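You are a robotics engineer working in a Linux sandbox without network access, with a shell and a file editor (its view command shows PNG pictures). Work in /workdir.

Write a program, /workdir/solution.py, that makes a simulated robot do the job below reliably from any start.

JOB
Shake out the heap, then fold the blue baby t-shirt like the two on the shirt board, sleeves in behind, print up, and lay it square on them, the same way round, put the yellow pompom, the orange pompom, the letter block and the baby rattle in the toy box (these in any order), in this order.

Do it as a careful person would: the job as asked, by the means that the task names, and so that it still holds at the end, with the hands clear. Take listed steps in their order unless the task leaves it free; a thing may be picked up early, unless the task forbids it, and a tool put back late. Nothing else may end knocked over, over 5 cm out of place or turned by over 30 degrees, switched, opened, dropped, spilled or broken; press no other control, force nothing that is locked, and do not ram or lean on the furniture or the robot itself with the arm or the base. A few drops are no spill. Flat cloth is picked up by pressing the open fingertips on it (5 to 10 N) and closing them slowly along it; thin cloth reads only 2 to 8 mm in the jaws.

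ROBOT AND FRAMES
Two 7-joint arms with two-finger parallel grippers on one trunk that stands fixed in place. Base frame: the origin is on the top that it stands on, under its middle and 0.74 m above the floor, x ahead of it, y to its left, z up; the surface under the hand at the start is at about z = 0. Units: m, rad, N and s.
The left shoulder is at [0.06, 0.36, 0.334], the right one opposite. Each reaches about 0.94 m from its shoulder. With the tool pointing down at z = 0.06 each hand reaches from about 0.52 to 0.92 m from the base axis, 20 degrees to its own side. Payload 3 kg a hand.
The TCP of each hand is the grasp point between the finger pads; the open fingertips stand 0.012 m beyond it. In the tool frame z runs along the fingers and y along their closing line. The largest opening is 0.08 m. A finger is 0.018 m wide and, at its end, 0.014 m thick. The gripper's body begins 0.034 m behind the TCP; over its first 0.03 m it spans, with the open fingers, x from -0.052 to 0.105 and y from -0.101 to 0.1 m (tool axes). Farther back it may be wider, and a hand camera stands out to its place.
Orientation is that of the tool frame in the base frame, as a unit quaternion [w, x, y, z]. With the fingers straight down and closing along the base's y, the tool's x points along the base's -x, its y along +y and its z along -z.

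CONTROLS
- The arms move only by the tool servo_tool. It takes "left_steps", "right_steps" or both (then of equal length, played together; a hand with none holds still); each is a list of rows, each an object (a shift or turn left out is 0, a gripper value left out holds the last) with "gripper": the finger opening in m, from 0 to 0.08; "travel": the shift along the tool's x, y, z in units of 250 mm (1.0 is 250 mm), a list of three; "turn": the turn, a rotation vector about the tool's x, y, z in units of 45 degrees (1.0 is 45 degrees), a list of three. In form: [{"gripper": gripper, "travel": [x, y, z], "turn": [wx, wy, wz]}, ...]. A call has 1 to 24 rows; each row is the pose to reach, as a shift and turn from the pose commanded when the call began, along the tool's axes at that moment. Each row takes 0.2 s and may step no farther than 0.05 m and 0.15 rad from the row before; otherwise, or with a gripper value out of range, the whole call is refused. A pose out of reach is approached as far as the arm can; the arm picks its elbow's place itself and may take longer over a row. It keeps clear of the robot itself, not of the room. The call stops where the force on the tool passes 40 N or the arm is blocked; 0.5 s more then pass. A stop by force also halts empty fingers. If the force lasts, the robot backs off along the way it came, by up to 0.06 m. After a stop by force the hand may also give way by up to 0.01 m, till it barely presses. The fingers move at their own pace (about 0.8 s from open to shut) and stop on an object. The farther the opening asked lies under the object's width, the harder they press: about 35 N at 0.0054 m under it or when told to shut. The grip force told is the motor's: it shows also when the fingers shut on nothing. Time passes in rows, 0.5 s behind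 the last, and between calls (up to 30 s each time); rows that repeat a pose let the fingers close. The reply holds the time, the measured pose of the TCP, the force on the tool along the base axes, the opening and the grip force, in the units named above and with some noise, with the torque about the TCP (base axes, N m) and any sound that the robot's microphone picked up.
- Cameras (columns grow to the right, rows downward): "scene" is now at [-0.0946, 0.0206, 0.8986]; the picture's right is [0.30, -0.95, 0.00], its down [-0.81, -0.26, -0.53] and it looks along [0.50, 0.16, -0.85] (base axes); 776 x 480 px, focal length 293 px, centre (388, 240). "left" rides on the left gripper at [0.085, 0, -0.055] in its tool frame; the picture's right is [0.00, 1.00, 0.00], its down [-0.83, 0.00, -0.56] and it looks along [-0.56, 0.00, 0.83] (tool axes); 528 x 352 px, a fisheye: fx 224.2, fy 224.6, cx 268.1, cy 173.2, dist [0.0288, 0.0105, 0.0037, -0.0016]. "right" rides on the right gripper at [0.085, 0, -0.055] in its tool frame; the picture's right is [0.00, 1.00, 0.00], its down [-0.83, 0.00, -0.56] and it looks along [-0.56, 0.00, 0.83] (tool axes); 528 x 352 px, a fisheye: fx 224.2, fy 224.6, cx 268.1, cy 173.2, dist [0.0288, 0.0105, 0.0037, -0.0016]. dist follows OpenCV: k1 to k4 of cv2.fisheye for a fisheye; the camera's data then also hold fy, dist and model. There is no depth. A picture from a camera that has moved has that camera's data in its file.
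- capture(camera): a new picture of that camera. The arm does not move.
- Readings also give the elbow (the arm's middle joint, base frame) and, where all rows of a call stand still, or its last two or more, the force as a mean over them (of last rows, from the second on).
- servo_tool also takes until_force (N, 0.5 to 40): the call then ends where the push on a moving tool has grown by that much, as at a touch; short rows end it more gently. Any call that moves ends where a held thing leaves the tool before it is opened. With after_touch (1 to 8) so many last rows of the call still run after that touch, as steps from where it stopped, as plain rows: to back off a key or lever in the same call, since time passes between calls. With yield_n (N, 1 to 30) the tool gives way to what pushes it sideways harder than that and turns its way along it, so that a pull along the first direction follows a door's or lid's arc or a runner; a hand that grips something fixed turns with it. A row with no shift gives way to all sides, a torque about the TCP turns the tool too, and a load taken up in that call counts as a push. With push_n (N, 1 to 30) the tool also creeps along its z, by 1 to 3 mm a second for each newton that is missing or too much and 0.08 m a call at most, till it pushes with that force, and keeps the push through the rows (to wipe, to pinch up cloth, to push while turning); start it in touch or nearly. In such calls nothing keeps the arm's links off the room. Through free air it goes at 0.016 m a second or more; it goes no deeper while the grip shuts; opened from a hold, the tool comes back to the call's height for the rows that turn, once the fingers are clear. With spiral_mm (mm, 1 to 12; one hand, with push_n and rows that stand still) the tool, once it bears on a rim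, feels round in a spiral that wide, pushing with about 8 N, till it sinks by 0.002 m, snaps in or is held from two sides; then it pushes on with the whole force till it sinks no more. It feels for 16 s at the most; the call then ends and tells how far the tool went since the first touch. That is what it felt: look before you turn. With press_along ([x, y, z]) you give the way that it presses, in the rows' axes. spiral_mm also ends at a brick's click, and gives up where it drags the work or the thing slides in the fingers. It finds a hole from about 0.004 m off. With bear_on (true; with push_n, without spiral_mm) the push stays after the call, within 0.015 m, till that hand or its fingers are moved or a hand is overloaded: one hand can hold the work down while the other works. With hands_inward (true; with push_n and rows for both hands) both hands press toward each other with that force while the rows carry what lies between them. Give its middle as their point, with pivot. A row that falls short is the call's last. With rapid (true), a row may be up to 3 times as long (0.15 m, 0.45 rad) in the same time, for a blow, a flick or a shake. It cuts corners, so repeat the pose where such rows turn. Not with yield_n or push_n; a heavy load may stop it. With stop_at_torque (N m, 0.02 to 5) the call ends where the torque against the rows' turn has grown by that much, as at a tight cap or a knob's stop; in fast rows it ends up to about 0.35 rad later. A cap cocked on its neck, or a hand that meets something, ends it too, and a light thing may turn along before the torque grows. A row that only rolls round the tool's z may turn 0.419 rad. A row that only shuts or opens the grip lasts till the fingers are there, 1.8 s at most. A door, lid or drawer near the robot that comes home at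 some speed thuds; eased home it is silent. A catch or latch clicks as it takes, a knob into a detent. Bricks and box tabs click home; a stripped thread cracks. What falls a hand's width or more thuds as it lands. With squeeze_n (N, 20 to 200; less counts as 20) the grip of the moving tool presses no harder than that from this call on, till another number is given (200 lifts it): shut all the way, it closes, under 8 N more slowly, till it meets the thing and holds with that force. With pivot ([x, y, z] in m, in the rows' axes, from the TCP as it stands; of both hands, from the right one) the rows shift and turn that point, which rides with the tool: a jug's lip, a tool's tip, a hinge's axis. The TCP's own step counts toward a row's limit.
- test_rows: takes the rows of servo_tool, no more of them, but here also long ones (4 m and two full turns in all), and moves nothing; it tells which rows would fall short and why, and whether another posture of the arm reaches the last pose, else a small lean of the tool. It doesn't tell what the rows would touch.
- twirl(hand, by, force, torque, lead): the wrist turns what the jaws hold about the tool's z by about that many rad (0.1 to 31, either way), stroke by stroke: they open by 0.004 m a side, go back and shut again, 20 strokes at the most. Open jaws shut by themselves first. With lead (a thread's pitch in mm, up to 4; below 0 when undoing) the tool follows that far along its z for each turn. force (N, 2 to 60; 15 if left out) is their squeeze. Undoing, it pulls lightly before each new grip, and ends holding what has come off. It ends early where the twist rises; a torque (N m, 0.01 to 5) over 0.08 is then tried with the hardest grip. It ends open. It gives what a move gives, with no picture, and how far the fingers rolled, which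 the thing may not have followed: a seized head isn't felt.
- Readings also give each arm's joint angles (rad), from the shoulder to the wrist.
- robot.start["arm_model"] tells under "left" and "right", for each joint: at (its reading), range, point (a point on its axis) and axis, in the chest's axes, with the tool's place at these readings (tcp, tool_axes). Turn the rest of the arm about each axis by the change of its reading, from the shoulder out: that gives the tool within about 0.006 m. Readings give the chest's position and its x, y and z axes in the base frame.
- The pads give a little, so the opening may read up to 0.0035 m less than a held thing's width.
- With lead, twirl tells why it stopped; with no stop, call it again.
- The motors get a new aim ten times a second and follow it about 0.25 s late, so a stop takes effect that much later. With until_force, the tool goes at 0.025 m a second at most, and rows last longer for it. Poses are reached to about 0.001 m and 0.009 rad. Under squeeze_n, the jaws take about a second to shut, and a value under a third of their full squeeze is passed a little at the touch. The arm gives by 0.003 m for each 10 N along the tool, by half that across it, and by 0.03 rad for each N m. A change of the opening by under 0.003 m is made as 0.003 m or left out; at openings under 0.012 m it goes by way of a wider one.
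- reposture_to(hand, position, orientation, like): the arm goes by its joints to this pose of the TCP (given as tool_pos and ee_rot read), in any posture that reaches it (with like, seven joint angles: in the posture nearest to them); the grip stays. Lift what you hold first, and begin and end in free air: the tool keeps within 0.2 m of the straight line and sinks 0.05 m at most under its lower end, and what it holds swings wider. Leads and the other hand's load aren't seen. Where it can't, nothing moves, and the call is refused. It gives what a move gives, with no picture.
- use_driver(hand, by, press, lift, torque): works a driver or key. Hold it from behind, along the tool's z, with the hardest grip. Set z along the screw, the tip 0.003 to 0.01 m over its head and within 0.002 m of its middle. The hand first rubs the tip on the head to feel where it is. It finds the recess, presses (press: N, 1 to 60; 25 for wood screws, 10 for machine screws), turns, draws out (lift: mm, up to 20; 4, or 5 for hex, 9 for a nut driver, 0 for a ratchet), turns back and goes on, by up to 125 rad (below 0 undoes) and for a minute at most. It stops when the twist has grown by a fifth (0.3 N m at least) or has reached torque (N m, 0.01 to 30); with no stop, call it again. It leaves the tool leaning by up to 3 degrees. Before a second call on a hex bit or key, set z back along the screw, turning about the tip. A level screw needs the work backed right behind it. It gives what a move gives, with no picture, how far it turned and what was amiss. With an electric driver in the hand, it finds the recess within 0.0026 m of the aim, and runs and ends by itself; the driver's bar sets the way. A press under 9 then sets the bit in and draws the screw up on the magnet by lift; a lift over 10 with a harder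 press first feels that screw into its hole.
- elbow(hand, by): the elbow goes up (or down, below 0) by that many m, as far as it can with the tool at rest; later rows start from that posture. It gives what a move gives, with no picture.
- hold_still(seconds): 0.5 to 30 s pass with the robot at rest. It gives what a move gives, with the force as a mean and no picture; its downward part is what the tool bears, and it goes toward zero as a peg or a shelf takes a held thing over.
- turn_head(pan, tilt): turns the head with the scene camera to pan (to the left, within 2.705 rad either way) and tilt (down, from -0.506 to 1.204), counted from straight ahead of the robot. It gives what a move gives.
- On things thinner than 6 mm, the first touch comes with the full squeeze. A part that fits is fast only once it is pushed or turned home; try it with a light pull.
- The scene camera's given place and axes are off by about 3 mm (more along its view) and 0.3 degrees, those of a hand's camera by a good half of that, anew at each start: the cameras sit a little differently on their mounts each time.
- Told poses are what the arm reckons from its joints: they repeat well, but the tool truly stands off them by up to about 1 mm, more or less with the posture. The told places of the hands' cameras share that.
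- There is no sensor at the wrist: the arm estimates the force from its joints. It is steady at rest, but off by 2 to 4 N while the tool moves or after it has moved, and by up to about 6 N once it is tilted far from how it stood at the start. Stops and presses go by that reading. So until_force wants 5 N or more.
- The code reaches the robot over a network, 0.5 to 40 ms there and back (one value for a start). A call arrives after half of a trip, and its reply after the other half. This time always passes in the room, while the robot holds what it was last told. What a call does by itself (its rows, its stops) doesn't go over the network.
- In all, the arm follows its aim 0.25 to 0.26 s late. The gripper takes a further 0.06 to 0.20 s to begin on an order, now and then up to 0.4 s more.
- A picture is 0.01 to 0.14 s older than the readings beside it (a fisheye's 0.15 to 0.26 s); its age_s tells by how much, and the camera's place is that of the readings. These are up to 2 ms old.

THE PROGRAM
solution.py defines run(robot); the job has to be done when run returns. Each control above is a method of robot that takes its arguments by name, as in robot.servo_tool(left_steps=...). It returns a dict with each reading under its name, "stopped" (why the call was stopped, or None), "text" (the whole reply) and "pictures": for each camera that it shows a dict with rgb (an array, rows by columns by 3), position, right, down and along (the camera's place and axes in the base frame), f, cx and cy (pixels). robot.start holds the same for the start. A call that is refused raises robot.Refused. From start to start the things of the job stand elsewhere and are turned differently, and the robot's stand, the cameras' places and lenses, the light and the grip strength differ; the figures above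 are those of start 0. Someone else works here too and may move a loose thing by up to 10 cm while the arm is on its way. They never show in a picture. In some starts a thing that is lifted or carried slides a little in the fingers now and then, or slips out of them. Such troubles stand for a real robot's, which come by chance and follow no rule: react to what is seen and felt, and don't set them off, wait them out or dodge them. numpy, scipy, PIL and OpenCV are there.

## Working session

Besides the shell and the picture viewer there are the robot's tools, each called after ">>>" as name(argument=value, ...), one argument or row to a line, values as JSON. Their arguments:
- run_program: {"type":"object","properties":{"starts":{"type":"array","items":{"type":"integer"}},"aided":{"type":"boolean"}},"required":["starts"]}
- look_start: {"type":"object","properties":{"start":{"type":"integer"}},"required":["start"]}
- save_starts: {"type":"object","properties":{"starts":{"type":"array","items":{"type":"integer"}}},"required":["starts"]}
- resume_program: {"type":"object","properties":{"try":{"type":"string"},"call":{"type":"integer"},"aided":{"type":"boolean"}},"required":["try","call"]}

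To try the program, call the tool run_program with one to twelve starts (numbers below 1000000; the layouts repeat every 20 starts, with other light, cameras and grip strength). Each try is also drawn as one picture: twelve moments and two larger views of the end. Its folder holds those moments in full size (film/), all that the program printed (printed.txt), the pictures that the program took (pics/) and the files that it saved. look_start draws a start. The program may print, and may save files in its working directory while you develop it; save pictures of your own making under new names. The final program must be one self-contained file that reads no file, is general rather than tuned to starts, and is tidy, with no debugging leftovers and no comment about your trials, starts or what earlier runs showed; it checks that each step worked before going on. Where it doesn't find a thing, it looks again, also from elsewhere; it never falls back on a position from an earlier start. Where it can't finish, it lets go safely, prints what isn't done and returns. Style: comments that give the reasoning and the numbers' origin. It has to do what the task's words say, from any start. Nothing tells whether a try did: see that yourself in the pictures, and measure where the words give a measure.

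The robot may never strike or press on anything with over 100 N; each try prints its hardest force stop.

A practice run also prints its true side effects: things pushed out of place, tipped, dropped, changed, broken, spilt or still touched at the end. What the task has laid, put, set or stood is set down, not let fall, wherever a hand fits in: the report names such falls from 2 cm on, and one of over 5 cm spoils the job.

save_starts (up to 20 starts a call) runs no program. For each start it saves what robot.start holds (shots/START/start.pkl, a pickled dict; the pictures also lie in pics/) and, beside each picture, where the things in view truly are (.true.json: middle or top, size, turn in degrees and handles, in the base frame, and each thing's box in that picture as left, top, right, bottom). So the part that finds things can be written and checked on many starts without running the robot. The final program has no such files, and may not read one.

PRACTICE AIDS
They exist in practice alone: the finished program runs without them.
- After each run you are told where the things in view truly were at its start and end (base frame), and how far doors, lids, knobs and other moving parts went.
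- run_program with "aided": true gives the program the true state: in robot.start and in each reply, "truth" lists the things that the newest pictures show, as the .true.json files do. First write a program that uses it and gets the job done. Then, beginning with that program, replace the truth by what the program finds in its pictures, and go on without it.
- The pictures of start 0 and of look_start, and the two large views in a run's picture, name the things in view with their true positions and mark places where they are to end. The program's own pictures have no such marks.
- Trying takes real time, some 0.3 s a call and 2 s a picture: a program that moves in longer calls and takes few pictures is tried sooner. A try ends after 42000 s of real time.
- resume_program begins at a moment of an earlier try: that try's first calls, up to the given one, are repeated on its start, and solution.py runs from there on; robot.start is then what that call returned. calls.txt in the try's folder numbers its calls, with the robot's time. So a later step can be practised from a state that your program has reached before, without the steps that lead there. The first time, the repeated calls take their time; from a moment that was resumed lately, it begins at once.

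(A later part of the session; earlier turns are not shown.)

```bash
cd /workdir; cat src/60_shirt.py
```

```text
# ---------------------------------------------------------------- handling the shirt

ROUNDS, FOLDINGS = 22, 5    # in all, the shirt is taken up this often at most to get it flat, and folded this often
EMPTY = 0.0007              # empty jaws read 0, and the thinnest hold reads 0.0015


def edge_near(on_cloth, at, out, bite, slide):
    """A point near `at` that lies `bite` inside an edge facing `out`; it may slide along that edge."""
    runs, found = np.arange(-0.09, 0.05, 0.002), []
    for aside in np.arange(-slide, slide + 0.001, 0.005):
        ray = Place(at, out).world(np.column_stack([runs, np.full(len(runs), aside)]))
        # The middle half of a finger has to be on the cloth.
        inside = np.all([on_cloth(ray + side * unit(out + np.pi / 2)) for side in (-0.004, 0.004)], 0)
        last = len(runs) - 1 - inside[::-1].argmax()
        if 8 <= last < len(runs) - 1 and inside[last - 8:last].all():
            # The edge of a corner that is tucked under falls back faster than this allows for.
            found.append((runs[last] - 0.7 * abs(aside), ray[last] - bite * unit(out)))
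    if not found:
        raise Setback('the edge of the shirt is no longer where it was seen')
    return max(found, key=lambda option: option[0])[1]


def descent(pose, out):
    """The open hand's way down to a pinch."""
    return [astride(pose, out).raised(pose.z + 0.125), astride(pose, out)]


def arcs(poses, crease, layers, sway=0.0):
    """The paths of pinched cloth over a crease to its mirror image, flat enough to leave it slack.

    On the way they swing by `sway` toward the crease's first point.
    """
    goals, swing = {}, sway * unit(bearing(crease[0] - crease[1]))
    for hand, pose in poses.items():
        end = mirrored(pose.at, crease)
        middle, rise = (pose.at + end) / 2, np.clip(0.42 * length(end - pose.at), 0.04, 0.09)
        # Each layer of the shirt lies about 0.005 thick.
        low = FINGERTIP + 0.005 * (layers + 1)
        goals[hand] = [pose.but(at=middle + (pose.at - middle) * np.cos(t) + swing * np.sin(t),
                                z=pose.z + (low - pose.z) * t / np.pi + rise * np.sin(t)) for t in np.linspace(0, np.pi, 9)[1:]]
    return goals


class Shirt:
    """Everything that is done to the blue shirt."""

    def __init__(self, rig, desk):
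        self.rig, self.desk, self.plan = rig, desk, Planner(desk)
        self.holding, self.shaken, self.stretches, self.rounds = set(), False, 0, 0

    # ---- looking

    def seen_by(self, cameras, z=0.004):
        blob = TopView([self.rig.picture(camera) for camera in cameras], z).shirt()
        if blob is None:
            raise Setback('the shirt is not in view')
        return blob

    def look(self):
        """The shirt from the head, with the arms out of the way; failing that, from a hand."""
        self.rig.park()
        try:
            return self.seen_by(['scene'])
        except Setback:
            self.rig.move({'left': Pose((0.3, 0.2), 0.45, -0.5), 'right': Pose((0.3, -0.3), 0.45, 0)}, rest=1)
            return self.seen_by(HANDS)

    def look_closely(self, middle, z):
        """The whole shirt from the right hand's camera, which is better aligned than the head's."""
        for higher in (0, 0.04):
            self.rig.aim_for({'right': overhead('right', middle, self.desk.ground(middle) + z + higher)}, rest=1)
            blob = self.seen_by(['right'], self.desk.ground(middle) + 0.008)
            if blob.whole and length(blob.centre - middle) < 0.06:
                return blob
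            middle = blob.centre
        raise Setback('the shirt is not where it was left')

    # ---- handling cloth

    def can(self, goals):
        """Whether the hands have room all along their paths, and the arms can follow."""
        poses = itertools.chain(*self.rig.paths(goals, 0.03, 0.3).values())
        return all(hand_room(self.desk.room, pose) > -0.003 for pose in poses) and self.rig.reaches(goals)

    def hover(self, blob, poses, out, ground, bite):
        """Look from just above a pinch; gives that look, where `blob` lies in it, and the share of the rim that agrees."""
        self.rig.move(each(poses, lambda pose: astride(pose, out, bite).raised(ground + 0.14)), rest=1)
        near, known = self.seen_by(poses, ground + 0.004), Outline(blob.polygon - blob.centre)
        shift = known.settle(Place(blob.centre, 0), near)
        return near, shift, np.mean(np.abs(beyond(known.polygon, shift.own(near.rim))) < 0.008)

    def pinch(self, blob, poses, out, ground=0.0, bite=BITE, slide=0.03):
        """Pinch the edge of thin cloth at one or two poses, which were planned on `blob`.

        The last look puts them right; the correction is given back as a function of points.
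        """
        near, shift, agreed = self.hover(blob, poses, out, ground, bite)
        if agreed < 0.6:
            shift = Place(blob.centre, 0)

        def corrected(points):
            return shift.world(points - blob.centre)

        def on_cloth(points):
            return np.where(near.view.sees(points), beyond(near.polygon, points), beyond(corrected(blob.polygon), points)) < 0

        out += shift.heading
        poses = each(poses, lambda pose: pose.but(at=edge_near(on_cloth, corrected(pose.at), out, bite, slide),
                                                  facing=pose.facing + shift.heading))
        held = self.close_on(poses, out, ground, bite)
        self.check_hold()
        return held, corrected

    def scoop(self, blob, poses, out, ground, bite, full=EMPTY):
        """Pinch the shoulders of the folded shirt; a hand whose jaws read less than `full` tries again, deeper.

        Seen aslant it seems up to 0.012 narrower a side, so the last look only tells whether it is still there.
        """
        _, shift, agreed = self.hover(blob, poses, out, ground, bite)
        if agreed < 0.45 or length(shift.at - blob.centre) > 0.015:
            raise Setback('the shirt is not where it was left')
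        # The inner finger stands on 0.005 or more of pressed cloth; a tilt brings the outer one down to the desk.
        held = self.close_on(poses, out, ground, bite, tilt=0.12)
        for least, deeper, tilt in ((full, 0.008, 0.2), (EMPTY, 0.014, 0.26)):
            again = {hand: pose.but(at=pose.at - deeper * unit(out)) for hand, pose in poses.items() if self.rig.opening(hand) < least}
            if again:
                note('again', *again)
                self.release(again)
                held.update(self.close_on(again, out, ground, bite + deeper, tilt))
        self.check_hold()
        return held

    def close_on(self, poses, out, ground, bite, tilt=0.0):
        """Set the open fingers astride an edge that faces `out`, press and shut them; gives the poses of the hold."""
        starts = each(poses, lambda pose: astride(pose, out, bite))
        starts = each(starts, lambda start: start.but(at=start.at + FINGERTIP * tilt * unit(out), lean=start.lean + tilt * unit(out)))
        if any(hand_room(self.desk.room, start) < -0.005 for start in starts.values()):
            raise Setback('there is no room for the hand at the edge of the shirt')
        self.rig.move(each(starts, lambda start: start.raised(ground + 0.045)))
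        self.rig.feel_down(each(starts, lambda start: start.raised(ground + 0.008)))
        # Pressed, even the folded shirt is only 0.007 thick; a hand that stops much higher has met something else.
        if any(self.rig.pose(hand).z > ground + FINGERTIP + 0.018 for hand in poses):
            raise Setback('a hand did not get down to the cloth')
        # The hand follows the closing jaws so that the inner finger stands still and drags nothing.
        paths = {}
        for hand in poses:
            start, opening = self.rig.pose(hand), starts[hand].grip
            paths[hand] = [start.but(at=start.at - unit(out) * shut / 2, z=start.z - tilt * shut / 4, grip=opening - shut)
                           for shut in opening * np.array([0, 0, 0.2, 0.4, 0.6, 0.8, 1])]
        self.holding |= set(poses)
        self.rig.play(paths, push_n=7)
        # Easing off the desk keeps the last squeeze from wedging the fingers against it.
        self.rig.play({hand: [self.rig.pose(hand).but(z=self.rig.pose(hand).z + 0.002, grip=0)] for hand in poses})
        return {hand: pose.but(z=self.rig.pose(hand).z, grip=0) for hand, pose in poses.items()}

    def check_hold(self):
        if any(self.rig.opening(hand) < EMPTY for hand in self.holding):
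            raise Setback('the cloth is not in the jaws')

    def carry(self, goals, **options):
        self.rig.move(goals, **options)
        self.check_hold()

    def release(self, hands, way=np.zeros(2), room=None):
        """Let go, and wipe the edge that stood in the jaws down along `way`, as far as there is room."""
        self.rig.grip({hand: self.rig.opening(hand) + 0.014 for hand in hands})
        self.holding -= set(hands)
        room, goals = room or self.desk.room, {}
        for hand in hands:
            pose, runs = self.rig.pose(hand), np.linspace(0, WIPE, 7)[:, None] * way
            # The leading finger ends 0.025 ahead of the TCP.
            free = (hand_room(room, pose, runs) > 0.002) & (room(pose.at + runs + 0.025 * way, pose.z - FINGERTIP) > 0.004)
            pose = pose.but(at=pose.at + runs[max(np.cumprod(free).sum() - 1, 0)])
            goals[hand] = [pose, pose, pose.but(z=pose.z + 0.04), pose.but(z=pose.z + 0.09, grip=PINCH_OPENING)]
        self.rig.aim_for(goals, step=0.03)

    def shake(self, times):
        """Jerk the hands down and up by 0.08, as fast as rows go."""
        paths = {}
        for hand in self.holding:
            pose = self.rig.pose(hand)
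            paths[hand] = [pose.but(z=pose.z - 0.08), pose] * times + [pose]
        self.rig.play(paths, rapid=True)
        self.check_hold()

    def put_down(self):
        """After a setback: free the hands, laying what still hangs in them down along the lane."""
        held = [hand for hand in self.holding if self.rig.opening(hand) > EMPTY and self.rig.pose(hand).z > 0.1][:1]
        free = [hand for hand in HANDS if hand not in held]
        self.holding = set()
        self.rig.grip(dict.fromkeys(free, PINCH_OPENING))
        self.rig.park(free)
        for hand in held:
            pose, facing = self.rig.pose(hand), -0.6 if hand == 'left' else 0.6
            self.rig.aim_for({hand: [pose.but(z=0.45, lean=(0, 0)), Pose((0.53, self.desk.lane), 0.45, facing),
                                     Pose((0.3, self.desk.lane), 0.06, facing)]})
            self.release([hand])

    # ---- shaking out

    def pinch_tip(self, hand, blob, merit, bite=BITE):
        """Pinch the shirt at the best point of its rim that the hand has room for."""
        tried = []
        for point in blob.rim[np.argsort(-merit(blob.rim))]:
            if any(length(point - other) < 0.025 for other in tried):
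                continue
            tried.append(point)
            out = bearing(point - blob.points[length(blob.points - point) < 0.045].mean(0))
            at = point - bite * unit(out)
            ground = self.desk.ground(at)
            pose = Pose(at, ground + PINCH_HEIGHT, facing_for(hand, at, out, like=-0.5 if hand == 'left' else 0.4))
            start = astride(pose, out)
            # Nearer to its shoulder than 0.29 the arm is folded up.
            if (hand_room(self.desk.room, start) > 0.004 and self.desk.room(start.at, ground + 0.005) > -0.004
                    and length(start.at - SHOULDER[hand]) > 0.29 and self.can({hand: [*descent(pose, out), pose]})):
                return self.pinch(blob, {hand: pose}, out, ground, bite, slide=0.015)[0][hand]
        raise Setback('no edge of the shirt can be reached')

    def loosen(self, blob):
        """Lift the heap by its rim, shake it and draw it toward the robot: a corner trails farthest."""
        lane = self.desk.lane
        hand, facing = ('left', -0.6) if length(blob.centre - SHOULDER['left']) < 0.72 else ('right', 0.4)
        self.rig.move({hand: Pose(blob.centre - 0.02 * unit(facing), 0.28, facing, PINCH_OPENING)}, rest=1)
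        blob = self.seen_by([hand], self.desk.ground(blob.centre) + 0.012)
        # A deep grip would lift the heap as a clump, so the point that stands out most is taken.
        pose = self.pinch_tip(hand, blob, lambda rim: length(rim - blob.centre), bite=0.03)
        # From corner to corner the shirt is 0.43 long.
        high = Pose((0.45, lane + 0.02), 0.53, facing)
        self.carry({hand: [pose.but(z=pose.z + 0.135), high]})
        self.shake(3)
        self.shaken = True
        near = 0.21 if hand == 'left' else 0.28
        self.carry({hand: [high.but(at=(0.53, lane), z=0.45), high.but(at=(0.53, lane), z=0.36), high.but(at=(near, lane), z=0.04)]})
        self.release([hand])

    def stretch_out(self, blob, toward):
        """Hang the shirt from the corner that lies farthest `toward`, then from that and the lowest one.

        Laid down from there it is smooth, with at most a fold along the line between the two.
        """
        lane, far = self.desk.lane, min(self.desk.wall - 0.11, 0.65)
        pose = self.pinch_tip('right', blob, lambda rim: rim @ unit(toward))
        high, low = Pose((0.27, lane), 0.55, 0.3), Pose((far, lane), 0.05, 0)
        self.carry({'right': [pose.but(z=0.15), high]})
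        self.shake(3)
        self.carry({'right': [high.but(at=(0.22, lane), z=0.44), low]})
        # The elbow may have sunk over the lane, where it hides the shirt and is in the left hand's way.
        with contextlib.suppress(Setback):
            self.rig.call('elbow', hand='right', by=0.08)
        poses = {'left': self.pinch_tip('left', self.seen_by(['scene'], 0.008), lambda rim: -rim[:, 0]), 'right': low}
        # The left hand swings away from the right arm; then both draw apart till the cloth is taut.
        apart, middle, line = length(poses['left'].at - low.at), np.array([0.45, lane + 0.1]), 0.9
        hanging = self.plan.spread(poses, middle, line, apart - 0.02, 0.36)
        self.carry({hand: [poses[hand].but(z=0.1, at=poses[hand].at - (0.01 * (hand == 'right'), 0)), hanging[hand]] for hand in HANDS})
        poses = self.tauten(hanging, min(apart + 0.05, 0.4))
        # If this has been needed before, the best landing didn't serve, so a later one is begun with.
        self.stretches += 1
        for cost, target, ends, way in self.plan.landings(DIAGONAL, DIAGONAL.grips, poses)[3 * (self.stretches - 1):]:
            lifting, laying = self.plan.laying(poses, ends, way, DIAGONAL.drop)
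            if self.can({hand: lifting[hand] + laying[hand] for hand in HANDS}):
                note('stretch to', target.world((0.17, 0)), np.degrees(target.heading).round(), 'way', np.degrees(bearing(way)).round(), 'cost', np.sqrt(cost).round(3))
                return self.lay(poses, ends, way, DIAGONAL.drop)
        raise Setback('there is no room to lay the shirt down')

    def tauten(self, poses, most):
        """Draw the hands apart till the cloth pulls, or to the most that can lie between them."""
        line = poses['left'].at - poses['right'].at
        if most - length(line) < 0.006:
            return poses
        step, signs = unit(bearing(line)), {'left': 0.5, 'right': -0.5}
        goals = {hand: poses[hand].but(at=poses[hand].at + signs[hand] * (most - length(line)) * step) for hand in HANDS}
        slack = 0.008 if self.rig.play(self.rig.paths(goals, 0.008, 0.1), until_force=5) else 0
        self.check_hold()
        return {hand: poses[hand].but(at=self.rig.pose(hand).at - signs[hand] * slack * step) for hand in HANDS}

    # ---- laying out flat, print down

    def way_to_fold(self, grips, crease):
        """The best poses from which the arms can carry points over a crease, and the edge's bearing; or None."""
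        _, ranked, out = self.plan.fold(grips, crease)
        for poses in ranked:
            over = arcs(poses, crease, 3)
            if self.can({hand: descent(pose, out) + over[hand] for hand, pose in poses.items()}):
                return poses, out
        return None

    def lay(self, poses, ends, way, drop, width=0):
        """Lift the shirt, draw out pleats till the hands are `width` apart, shake it and lay it down."""
        lifting = self.plan.laying(poses, ends, way, drop)[0]
        self.carry(lifting)
        poses = self.tauten({hand: lifting[hand][-1] for hand in HANDS}, width)
        self.shake(2)
        self.carry(self.plan.laying(poses, ends, way, drop)[1], step=0.035)
        self.release(HANDS, way)

    def options(self, place, blob, hold):
        """The ways to take a hold and lay the shirt anew, as cost, poses and landing."""
        up, out = print_is_up(place, blob) if hold in (HEM, SHOULDERS) else None, place.heading + hold.out
        for cost, ranked, grips in self.plan.takings(place, hold):
            for poses in itertools.islice((poses for poses in ranked if self.can(each(poses, lambda pose: descent(pose, out)))), 1):
                for more, *landing in self.plan.landings(hold, grips, poses, up)[:12]:
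                    yield cost + more, poses, out, *landing

    def choose(self, places, blob, handicaps):
        """The best hold that shows and that the arms can take and lay down, with its poses and landing; or None."""
        options = [(cost + handicap, hold, *rest) for hold, handicap in handicaps.items()
                   if (place := hold.find(places, blob)) for cost, *rest in self.options(place, blob, hold)]
        for cost, hold, poses, out, target, ends, way in sorted(options, key=lambda option: option[0]):
            lifting, laying = self.plan.laying(poses, ends, way, hold.drop)
            if self.can({hand: descent(poses[hand], out) + lifting[hand] + laying[hand] for hand in HANDS}):
                note('lay_out', HOLDS.index(hold), 'to', target.world((0.17, 0)), np.degrees(target.heading).round(), 'cost', np.sqrt(cost).round(3), 'best', np.sqrt(min(o[0] for o in options)).round(3), 'crossing', np.degrees([crossing(points_of(poses)), crossing(ends)]).round())
                return hold, poses, out, ends, way
        return None

    def open_out(self):
        """Shake the shirt out and bring it to lie flat and print down where it can be folded; gives place and look."""
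        taken, failed = [], []
        while self.rounds < ROUNDS:
            self.rounds += 1
            try:
                blob = self.look()
                places = SHIRT.find(blob)
                place, flat = places[0], lies_flat(places[0], blob)
                # A fold across the shirt lets either end match the outline, so close rivals count too.
                places = [rival for rival in places if SHIRT.score(rival, blob) > 0.55 * SHIRT.score(place, blob)]
                note('open_out: area', round(blob.area, 4), 'shown', SHIRT.shown(place, blob).mean().round(2), 'flat', flat, 'up', print_is_up(place, blob), 'holds', [HOLDS.index(h) for h in HOLDS if h.find(places, blob)], 'at', place.world((0.17, 0)), np.degrees(place.heading).round())
                if self.shaken and blob.area > 0.08 and not print_is_up(place, blob):
                    close = self.look_closely(blob.centre, 0.42)
                    settled = SHIRT.settle(place, close)
                    flat = lies_flat(settled, close)
                    note('close: flat', flat, 'area', round(close.area, 4), settled.world((0.17, 0)), np.degrees(settled.heading).round(1), 'costs', [np.sqrt(self.plan.fold(*f)[0]).round(3).item() for f in side_folds(settled)])
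                    self.rig.park()
                    if flat and all(self.way_to_fold(*fold) for fold in side_folds(settled)):
                        return settled, close
                # Even folded twice the shirt covers more than this.
                heaped, choice = not self.shaken or blob.area < 0.035, None
                # Doubled lengthwise it covers less than 0.06, and other edges then pass for its hem or shoulders.
                doubtful = (HEM, SHOULDERS) if blob.area < 0.06 and SHIRT.shown(place, blob).mean() < 0.37 else ()
                if not heaped and len(taken) < (2 if doubtful else 5):
                    # A hold that has just left the shirt rumpled yields to the other; a failed one isn't tried again.
                    handicaps = {hold: ROUND_COST * (0.3 * (hold is HEM) + 1.5 * ([hold] == taken[-1:] and not flat) + 2 * (hold in doubtful))
                                 for hold in HOLDS if hold not in failed and not (taken and hold in doubtful)}
                    choice = self.choose(places, blob, handicaps)
                if choice:
                    hold, poses, out, ends, way = choice
                    failed.append(hold)
                    self.lay(self.pinch(blob, poses, out)[0], ends, way, hold.drop, length(ends[0] - ends[1]))
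                    taken.append(hold)
                else:
                    taken = []
                    if heaped:
                        self.loosen(blob)
                        blob = self.look()
                    self.stretch_out(blob, 0 if heaped else np.pi / 2)
                failed = []
            except Setback as setback:
                report(setback)
                self.put_down()
        raise GiveUp('the shirt could not be laid out flat')
```

```bash
cd /workdir; cat src/62_fold.py
```

```text
# ---------------------------------------------------------------- folding

class Piece:
    """The shirt, partly or wholly folded, as a hand's camera sees it from above; its place is its middle."""

    def __init__(self, blob, place):
        low, high = span(place, blob)
        self.blob, self.place, self.sides = blob, Place(place.world((low + high) / 2), place.heading), high - low
        self.fill = blob.area / self.sides.prod()

    def shoulders(self):
        """How far aside the hands take its collar end; with that end away from the robot, the left hand comes first."""
        top = self.sides[0] / 2
        low, high = span(self.place, self.blob, top - 0.035, top - 0.015)[:, 1]
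        # Far out the jaws hold the turned-in sleeves too; nearer than 0.108 to each other the hands would touch.
        return (low + high) / 2 + np.array([1, -1]) * np.clip((high - low) / 2 - 0.013, 0.054, 0.066)

    def outline(self):
        """Points round it and round the body of a hand that stands on it."""
        return edge_points(rectangle(*np.maximum(self.sides, 0.2)), 0.03)[0]


class Strip(Piece):
    """The shirt with its sides turned in. It is folded across with its collar or its hem toward the robot."""

    HEADINGS, SEEN_FROM = np.radians(np.r_[0:41:10, 180:221:10]), 0.42

    def __init__(self, blob, heading):
        place = Place(blob.centre, heading)
        for _ in range(3):
            own = place.own(blob.points)
            slope, aside = np.polyfit(*own[np.abs(own[:, 0]) < 0.12].T, 1)
            place = Place(place.world((0, aside)), place.heading + np.arctan(slope))
        super().__init__(blob, place)
        note('strip', self.place.at, np.degrees(self.place.heading).round(1), 'sides', self.sides, 'fill', round(self.fill, 2))
        if self.sides[0] < SHIRT_LENGTH - 0.04 or self.sides[1] > PILE_SIZE[1] + 0.03:
            raise Setback('the shirt does not lie in a straight strip')
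        along, across = self.place.own(blob.points).T
        self.grips = np.array([(along[np.abs(across - aside) < 0.005].max(initial=along.max() - 0.02) - STRIP_BITE, aside)
                               for aside in self.shoulders()])
        # Its upper half becomes the top of the bundle and has to cover the lower.
        note('upper', np.diff(span(self.place, blob, 0.02, 0.1)[:, 1]))
        if np.diff(span(self.place, blob, 0.02, 0.1)[:, 1]) < 2 * SIDE_EDGE - 0.024:
            raise Setback('the sides of the shirt are turned in too far')

    def cost(self, plan, place, shifts):
        return plan.fold(place.world(self.grips), place.world(CROSS_CREASE), shifts)[0]


class Bundle(Piece):
    """The folded shirt. It is carried over with its collar away from the robot, as the pile lies."""

    HEADINGS, SEEN_FROM = np.radians(np.arange(-10, 51, 10)), 0.274

    def __init__(self, blob, heading):
        duck = GRID[blob.view.duck() & blob.mask]
        if len(duck) < 100:
            raise Setback('the print of the folded shirt does not show')
        # The print lies some 0.035 toward the fold, away from the collar; in doubt the expected heading decides.
        ways, collar = blob.block()[0].heading + np.arange(4) * np.pi / 2, blob.centre - duck.mean(0) + 0.012 * unit(heading)
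        rough = Piece(blob, Place(blob.centre, ways[(unit(ways) @ collar).argmax()]))
        super().__init__(blob, Outline(BUNDLE * rough.sides).settle(rough.place, blob))
        self.duck, self.duck_area = self.place.own(duck.mean(0)), len(duck) * CELL ** 2
        # Hung from shoulders and hem together, it is shut at both ends, and nothing in it can unroll.
        # The hem, which is hidden and may be 0.01 off, slips out of a bite of less than 0.015.
        self.drop = min(HEM_AT - 0.025, self.sides[0] - 0.047)
        self.grips = np.array([(self.drop - self.sides[0] / 2, aside) for aside in self.shoulders()])
        note('bundle', self.place.at, np.degrees(self.place.heading).round(1), 'sides', self.sides, 'fill', round(self.fill, 2), 'duck', self.duck, len(duck), 'grips', self.grips.ravel())

    def cost(self, plan, place, shifts):
        """The pile can be brought to 0.28 on its right."""
        return (plan.hanging_up(place, self.grips, 0.0, shifts)[0]
                + plan.stacking(Place(place.at - (0, 0.28), 0.15), self.grips, shifts)[0])

    def square(self):
        """Of the pile's size, filling its rectangle but for neck and shoulders, and with the print in the middle.

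        The job allows 0.025 on the size; a blurred edge makes it seem 0.003 larger.
        """
        return np.abs(self.sides - 0.003 - PILE_SIZE).max() < 0.021 and self.fill > 0.85 and abs(self.duck[1]) < 0.023

    def smooth(self):
        """Pleats in the top hide a part of the print, which covers 0.0028 when flat."""
        return self.duck_area > 0.0023

    def lies_on(self, pile):
        """Whether it lies square on the pile; the job allows edges 0.025 inside the pile's or 0.015 over them."""
        over = span(pile, self.blob) * [[-1], [1]] - PILE_SIZE / 2
        note('over', over.ravel(), 'turn', np.degrees(wrap(self.place.heading - pile.heading)).round(1))
        return -0.022 < over.min() and over.max() < 0.014 and abs(wrap(self.place.heading - pile.heading)) < 0.17


class Folder:
    """Folds the flat shirt, and slides it to where two hands close together can work on it."""

    def __init__(self, shirt):
        self.shirt, self.rig, self.desk, self.plan = shirt, shirt.rig, shirt.desk, shirt.plan

    def look_at(self, kind, place):
        return kind(self.shirt.look_closely(place.at, kind.SEEN_FROM), place.heading)

    def slide(self, piece, goal):
        """Slide it toward a place under both fingertips; cloth holds better to them and to itself than to the desk.

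        A stroke turns by 1.4 rad at most, which the wrist can always do. Gives the place where it should now be.
        """
        start, turn = piece.place, wrap(goal.heading - piece.place.heading)
        swerves, places = lattice(*2 * [np.arange(-0.12, 0.121, 0.004)]), [start]
        for t in np.linspace(0, 1.4 / max(abs(turn), 1.4), 7)[1:]:
            place = Place(start.at + t * (goal.at - start.at), start.heading + t * turn)
            costs = 50 * self.plan.overlap(place.world(piece.outline()), swerves, 0.012) + length(swerves) ** 2
            places.append(Place(place.at + swerves[costs.argmin()], place.heading))
        # The fingertips stand on the turned-in sides, which are equally thick.
        facing = facing_for('right', start.at, start.heading + np.pi / 2, like=wrist_middle('right', places[3].at) - places[3].heading + start.heading)
        way = [Pose(place.at, PINCH_HEIGHT, facing + place.heading - start.heading, 0.08) for place in places]
        note('slide cloth to', places[-1].at, np.degrees(places[-1].heading).round(), 'goal', goal.at, np.degrees(goal.heading).round())
        self.rig.move({'right': [way[0].raised(0.14), way[0].raised(0.055)]})
        self.rig.feel_down({'right': way[0].raised(0.009)})
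        z = self.rig.pose('right').z
        if z > FINGERTIP + 0.02:
            raise Setback('the hand did not get down onto the shirt')
        self.rig.play(self.rig.paths({'right': [pose.but(z=z) for pose in way[:1] + way]}, 0.02, 0.1), push_n=7)
        self.rig.move({'right': self.rig.pose('right').raised(0.1)})
        return places[-1]

    def bring(self, piece, slack):
        """Slide it till its place costs no more than `slack` over the best; gives it as last seen."""
        middles = lattice(np.arange(0.36, 0.53, 0.01), self.desk.lane + np.arange(-0.17, 0.09, 0.01))
        for _ in range(5):
            found = []
            for heading in piece.HEADINGS:
                place = Place((0, 0), heading)
                costs = piece.cost(self.plan, place, middles) + self.plan.overlap(place.world(piece.outline()), middles, 0.02)
                costs += 0.001 * length(middles - piece.place.at) ** 2
                found.append((costs.min() + 0.00003 * wrap(heading - piece.place.heading) ** 2, Place(middles[costs.argmin()], heading)))
            least, goal = min(found, key=lambda option: option[0])
            note('bring costs', np.sqrt([piece.cost(self.plan, piece.place, np.zeros(2)), least]))
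            if piece.cost(self.plan, piece.place, np.zeros(2)) < least + slack:
                break
            piece = self.look_at(type(piece), self.slide(piece, goal))
        return piece

    def turn_over(self, blob, grips, crease, layers, bite, sway=0.0):
        """Carry points of the shirt's edge over a crease; gives whether that was done."""
        try:
            way = self.shirt.way_to_fold(grips, crease)
            if way is None:
                raise Setback('the arms cannot make the next fold')
            note('fold leans', [round(float(p.lean @ unit(p.facing)), 2) for p in way[0].values()])
            if len(grips) == 2:
                poses = self.shirt.scoop(blob, *way, 0.0, bite)
            else:
                poses, corrected = self.shirt.pinch(blob, *way, 0.0, bite, slide=0.01)
                crease = corrected(crease)
            self.shirt.carry(arcs(poses, crease, layers, sway), step=0.03)
        except Setback as setback:
            report(setback)
            self.shirt.put_down()
            return False
        self.shirt.release(list(poses), -unit(way[1]))
        return True

    def fold_side(self, place, blob, side, layers):
        """Turn a side in by its sleeve, then by whatever still stands out; gives the last look."""
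        for pinches in itertools.count():
            rim = place.own(blob.rim) * (1, side)
            note('side', side, 'edges', np.array([rim[(rim[:, 0] > a) & (rim[:, 0] < a + 0.04), 1].max(initial=0) for a in np.arange(0, 0.3, 0.04)]))
            along, out = rim[rim[:, 0] > 0.012].T
            if out.max() < SIDE_EDGE + 0.016:
                return blob
            if pinches == 4:
                raise Setback('a side of the shirt did not fold in straight')
            # While the sleeve still stands out beyond the side seam, it is taken near the middle of its cuff.
            sleeve = out[along > 0.17].max() > 0.135
            k = (out - sleeve * 0.45 * np.abs(along - SIDE_GRIPS[0, 0])).argmax()
            bite = min(BITE, 0.55 * (out[k] - SIDE_EDGE))
            crease = SIDE_CREASE if sleeve else np.array([(0, SIDE_EDGE), (1, SIDE_EDGE)])
            self.turn_over(blob, place.world([(along[k], side * (out[k] - bite))]), place.world(crease * (1, side)), layers, bite, sleeve * SWAY)
            blob = self.shirt.look_closely(place.world((SHIRT_LENGTH / 2, 0)), Strip.SEEN_FROM)
            # Turning a side in shifts the rest by less than 0.01, and the collar may have been curled by as much.
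            if np.abs(beyond(blob.polygon, place.world(KEEL))).max() > 0.025:
                raise Setback('the shirt is not where it was left')

    def fold(self):
        """Fold both sides in behind, then the collar down over the hem, which turns the print up; gives the bundle."""
        place, blob = self.shirt.open_out()
        for layers, side in enumerate((1, -1), 2):
            blob = self.fold_side(place, blob, side, layers)
        strip = Strip(blob, place.heading)
        for slack in (0.015 ** 2, 0.008 ** 2, 0.008 ** 2):
            strip = self.bring(strip, slack)
            self.rig.park()
            if self.turn_over(strip.blob, strip.place.world(strip.grips), strip.place.world(CROSS_CREASE), 4, STRIP_BITE):
                self.rig.park(['left'])
                return self.look_at(Bundle, Place(strip.place.world(BUNDLE_AT), strip.place.heading + np.pi))
            strip = self.look_at(Strip, strip.place)
        raise Setback('the shirt did not fold across')
```

```bash
cd /workdir; cat src/65_stack.py src/80_main.py
```

```text
# ---------------------------------------------------------------- onto the pile

# Nearer to the robot the right arm is folded up, and farther off or to the right the left one is stretched out.
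DOCK = np.array([0.44, -0.35])


def hop(held, heading, landing, turn, drop):
    """The hands' paths from a pinch at the shoulders of a bundle with that heading to the poses that let it go.

    They rise and sink on arcs round its fold, because dragged cloth would take the pile's top shirt along.
    """
    def shifted(poses, way, back, rise):
        return each(poses, lambda pose: pose.but(at=pose.at - back * unit(way), z=pose.z + rise, grip=0))

    top, radius = max(held['left'].z, landing['left'].z) + drop + 0.04, drop - 0.02
    lifting = [shifted(held, heading, 0.8 * drop * (1 - np.cos(a)), (top - held['left'].z) * np.sin(a))
               for a in np.radians((15, 40, 65, 90))]
    laying = [shifted(landing, heading + turn, drop - 0.005, top - landing['left'].z)]
    laying += [shifted(landing, heading + turn, radius * (1 - np.sin(a)) + 0.015 * (0.5 - a / np.pi), radius * np.cos(a))
               for a in np.radians((0, 25, 45, 65, 90))]
    # In between they keep their distance while their line turns.
    first, last = Place(points_of(lifting[-1]).mean(0), 0), Place(points_of(laying[0]).mean(0), turn)
    for t in np.linspace(0, 1, 2 + int(abs(turn) / 0.35))[1:-1]:
        now = Place(first.at + t * (last.at - first.at), t * turn)
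        lifting.append({hand: Pose(now.world(first.own(pose.at)), top, pose.facing + now.heading, 0,
                                   turned((1 - t) * pose.lean + t * turned(landing[hand].lean, -turn), now.heading))
                        for hand, pose in lifting[3].items()})
    return {hand: [stage[hand] for stage in lifting + laying] for hand in HANDS}


class Stacker:
    """Brings the folded shirt onto the pile, which is fetched to where both hands reach it."""

    def __init__(self, folder, board):
        self.folder, self.board, self.shirt = folder, board, folder.shirt
        self.rig, self.desk, self.plan = folder.rig, folder.desk, folder.plan

    def dock(self, bundle):
        """The place of the board at which the bundle is best carried over, with 0.02 to spare."""
        middles, found = lattice(np.arange(0.39, 0.48, 0.02), np.arange(-0.5, -0.3, 0.01)), []
        takes = self.plan.hanging_up(bundle.place, bundle.grips)[1]
        for heading in np.radians(np.arange(-20, 41, 10)):
            board = Place((0, 0), heading)
            room = functools.partial(room_among, [(board, BOARD_SIZE, BOARD_TOP), (board, PILE_SIZE, PILE_TOP)])
            costs = (self.plan.stacking(board, bundle.grips, middles - (0, 0.01))[0] + 0.02 * length(middles - DOCK) ** 2
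                     + 0.0002 * heading ** 2 + 4 * lack(room(bundle.blob.rim[::4] - middles[:, None], 0).min(1), 0.04)
                     + sum(lack(hand_room(room, pose, -middles), 0.025) for take in takes[:1] for pose in take.values()))
            found.append((costs.min(), Place(middles[costs.argmin()], heading)))
        note('dock cost', np.sqrt(min(f[0] for f in found)).round(3))
        return min(found, key=lambda option: option[0])[1]

    def carry_over(self, bundle):
        """Hang the bundle up by its shoulders and lay it on the pile."""
        self.rig.park()
        start, goal, grips, ground = bundle.place, self.desk.pile, bundle.grips, self.desk.ground(bundle.place.at)
        turn = wrap(goal.heading - start.heading)
        takes, lays = self.plan.hanging_up(start, grips, ground)[1], self.plan.stacking(goal, grips)[1]
        for take, landing in itertools.product(takes[:4], lays[:3]):
            paths = hop(take, start.heading, landing, turn, bundle.drop)
            if self.shirt.can({hand: descent(take[hand], start.heading) + paths[hand] for hand in HANDS}):
                break
        else:
            raise Setback('the arms cannot carry the folded shirt over')
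        note('hop to', goal.at, np.degrees(goal.heading).round(), 'leans', [round(float(length(p.lean)), 2) for p in (*take.values(), *landing.values())], 'costs', np.sqrt([self.plan.hanging_up(start, grips, ground)[0], self.plan.stacking(goal, grips)[0]]))
        # Shoulders and hem together read 0.005 or more in the jaws.
        held = self.shirt.scoop(bundle.blob, take, start.heading, ground, BUNDLE_BITE, full=0.0047)
        landing = {hand: pose.but(at=pose.at + turned(held[hand].at - take[hand].at, turn)) for hand, pose in landing.items()}
        self.shirt.carry(hop(held, start.heading, landing, turn, bundle.drop), step=0.03)
        self.shirt.release(HANDS, unit(goal.heading))
        self.rig.park(['left'])

    def stack(self, bundle, fussy):
        """Bring the bundle to lie square on the pile. If `fussy`, an untidy one is a setback at once."""
        slack = 0.02 ** 2
        for _ in range(5):
            on_pile = self.desk.ground(bundle.place.at) > 0
            placed = on_pile and bundle.lies_on(self.board.find())
            # Hanging may still draw pleats out, but it won't change the outline.
            if not (bundle.square() and (bundle.smooth() or not on_pile)) and (fussy or placed):
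                raise Setback('the shirt is not folded neatly')
            if placed:
                return
            try:
                if not on_pile:
                    bundle = self.folder.bring(bundle, slack)
                    self.board.slide(self.dock(bundle), 0.022, bundle.blob.block())
                    bundle = self.folder.look_at(Bundle, bundle.place)
                self.carry_over(bundle)
                place = self.desk.pile
            except Setback as setback:
                report(setback)
                self.shirt.put_down()
                place, slack = Place(self.shirt.look().centre, bundle.place.heading), 0.008 ** 2
            bundle = self.folder.look_at(Bundle, place)
        raise Setback('the folded shirt does not come to lie square on the pile')


# ---------------------------------------------------------------- the job

def make_room(shirt, board):
    """Slide the shirt board aside; a shirt that lies on it is taken off first."""
    blob = shirt.look()
    if gap_to(shirt.desk.pile, BOARD_SIZE, blob.points).min() < 0.005:
        shirt.loosen(blob)
        blob = shirt.look()
    try:
        board.slide(board.aside(), 0.035, blob.block())
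    except Setback as setback:
        report(setback)


def fold_and_stack(shirt, board):
    folder = Folder(shirt)
    for tries_left in range(FOLDINGS - 1, -1, -1):
        try:
            make_room(shirt, board)
            return Stacker(folder, board).stack(folder.fold(), fussy=tries_left > 0)
        except Setback as setback:
            report(setback)
            shirt.put_down()
    raise GiveUp('the shirt does not lie neatly folded on the pile')


def put_board_back(shirt, board):
    if board.home:
        blob = shirt.look()
        board.slide(board.home, 0.016, *([] if shirt.desk.ground(blob.centre) else [blob.block()]))


def run(robot):
    rig = Rig(robot)
    try:
        desk = survey(rig)
    except (Setback, GiveUp) as trouble:
        print(f'Nothing is done: {trouble}.')
        return
    shirt, board = Shirt(rig, desk), Board(rig, desk)
    for job, step in (('the shirt', lambda: fold_and_stack(shirt, board)),
                      ('putting the shirt board back', lambda: put_board_back(shirt, board)),
                      ('the toys', Toys(rig, desk).put_away)):
        try:
            step()
        except (Setback, GiveUp) as trouble:
            print(f'Not done with {job}: {trouble}.')
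    with contextlib.suppress(Setback):
        rig.park()
```

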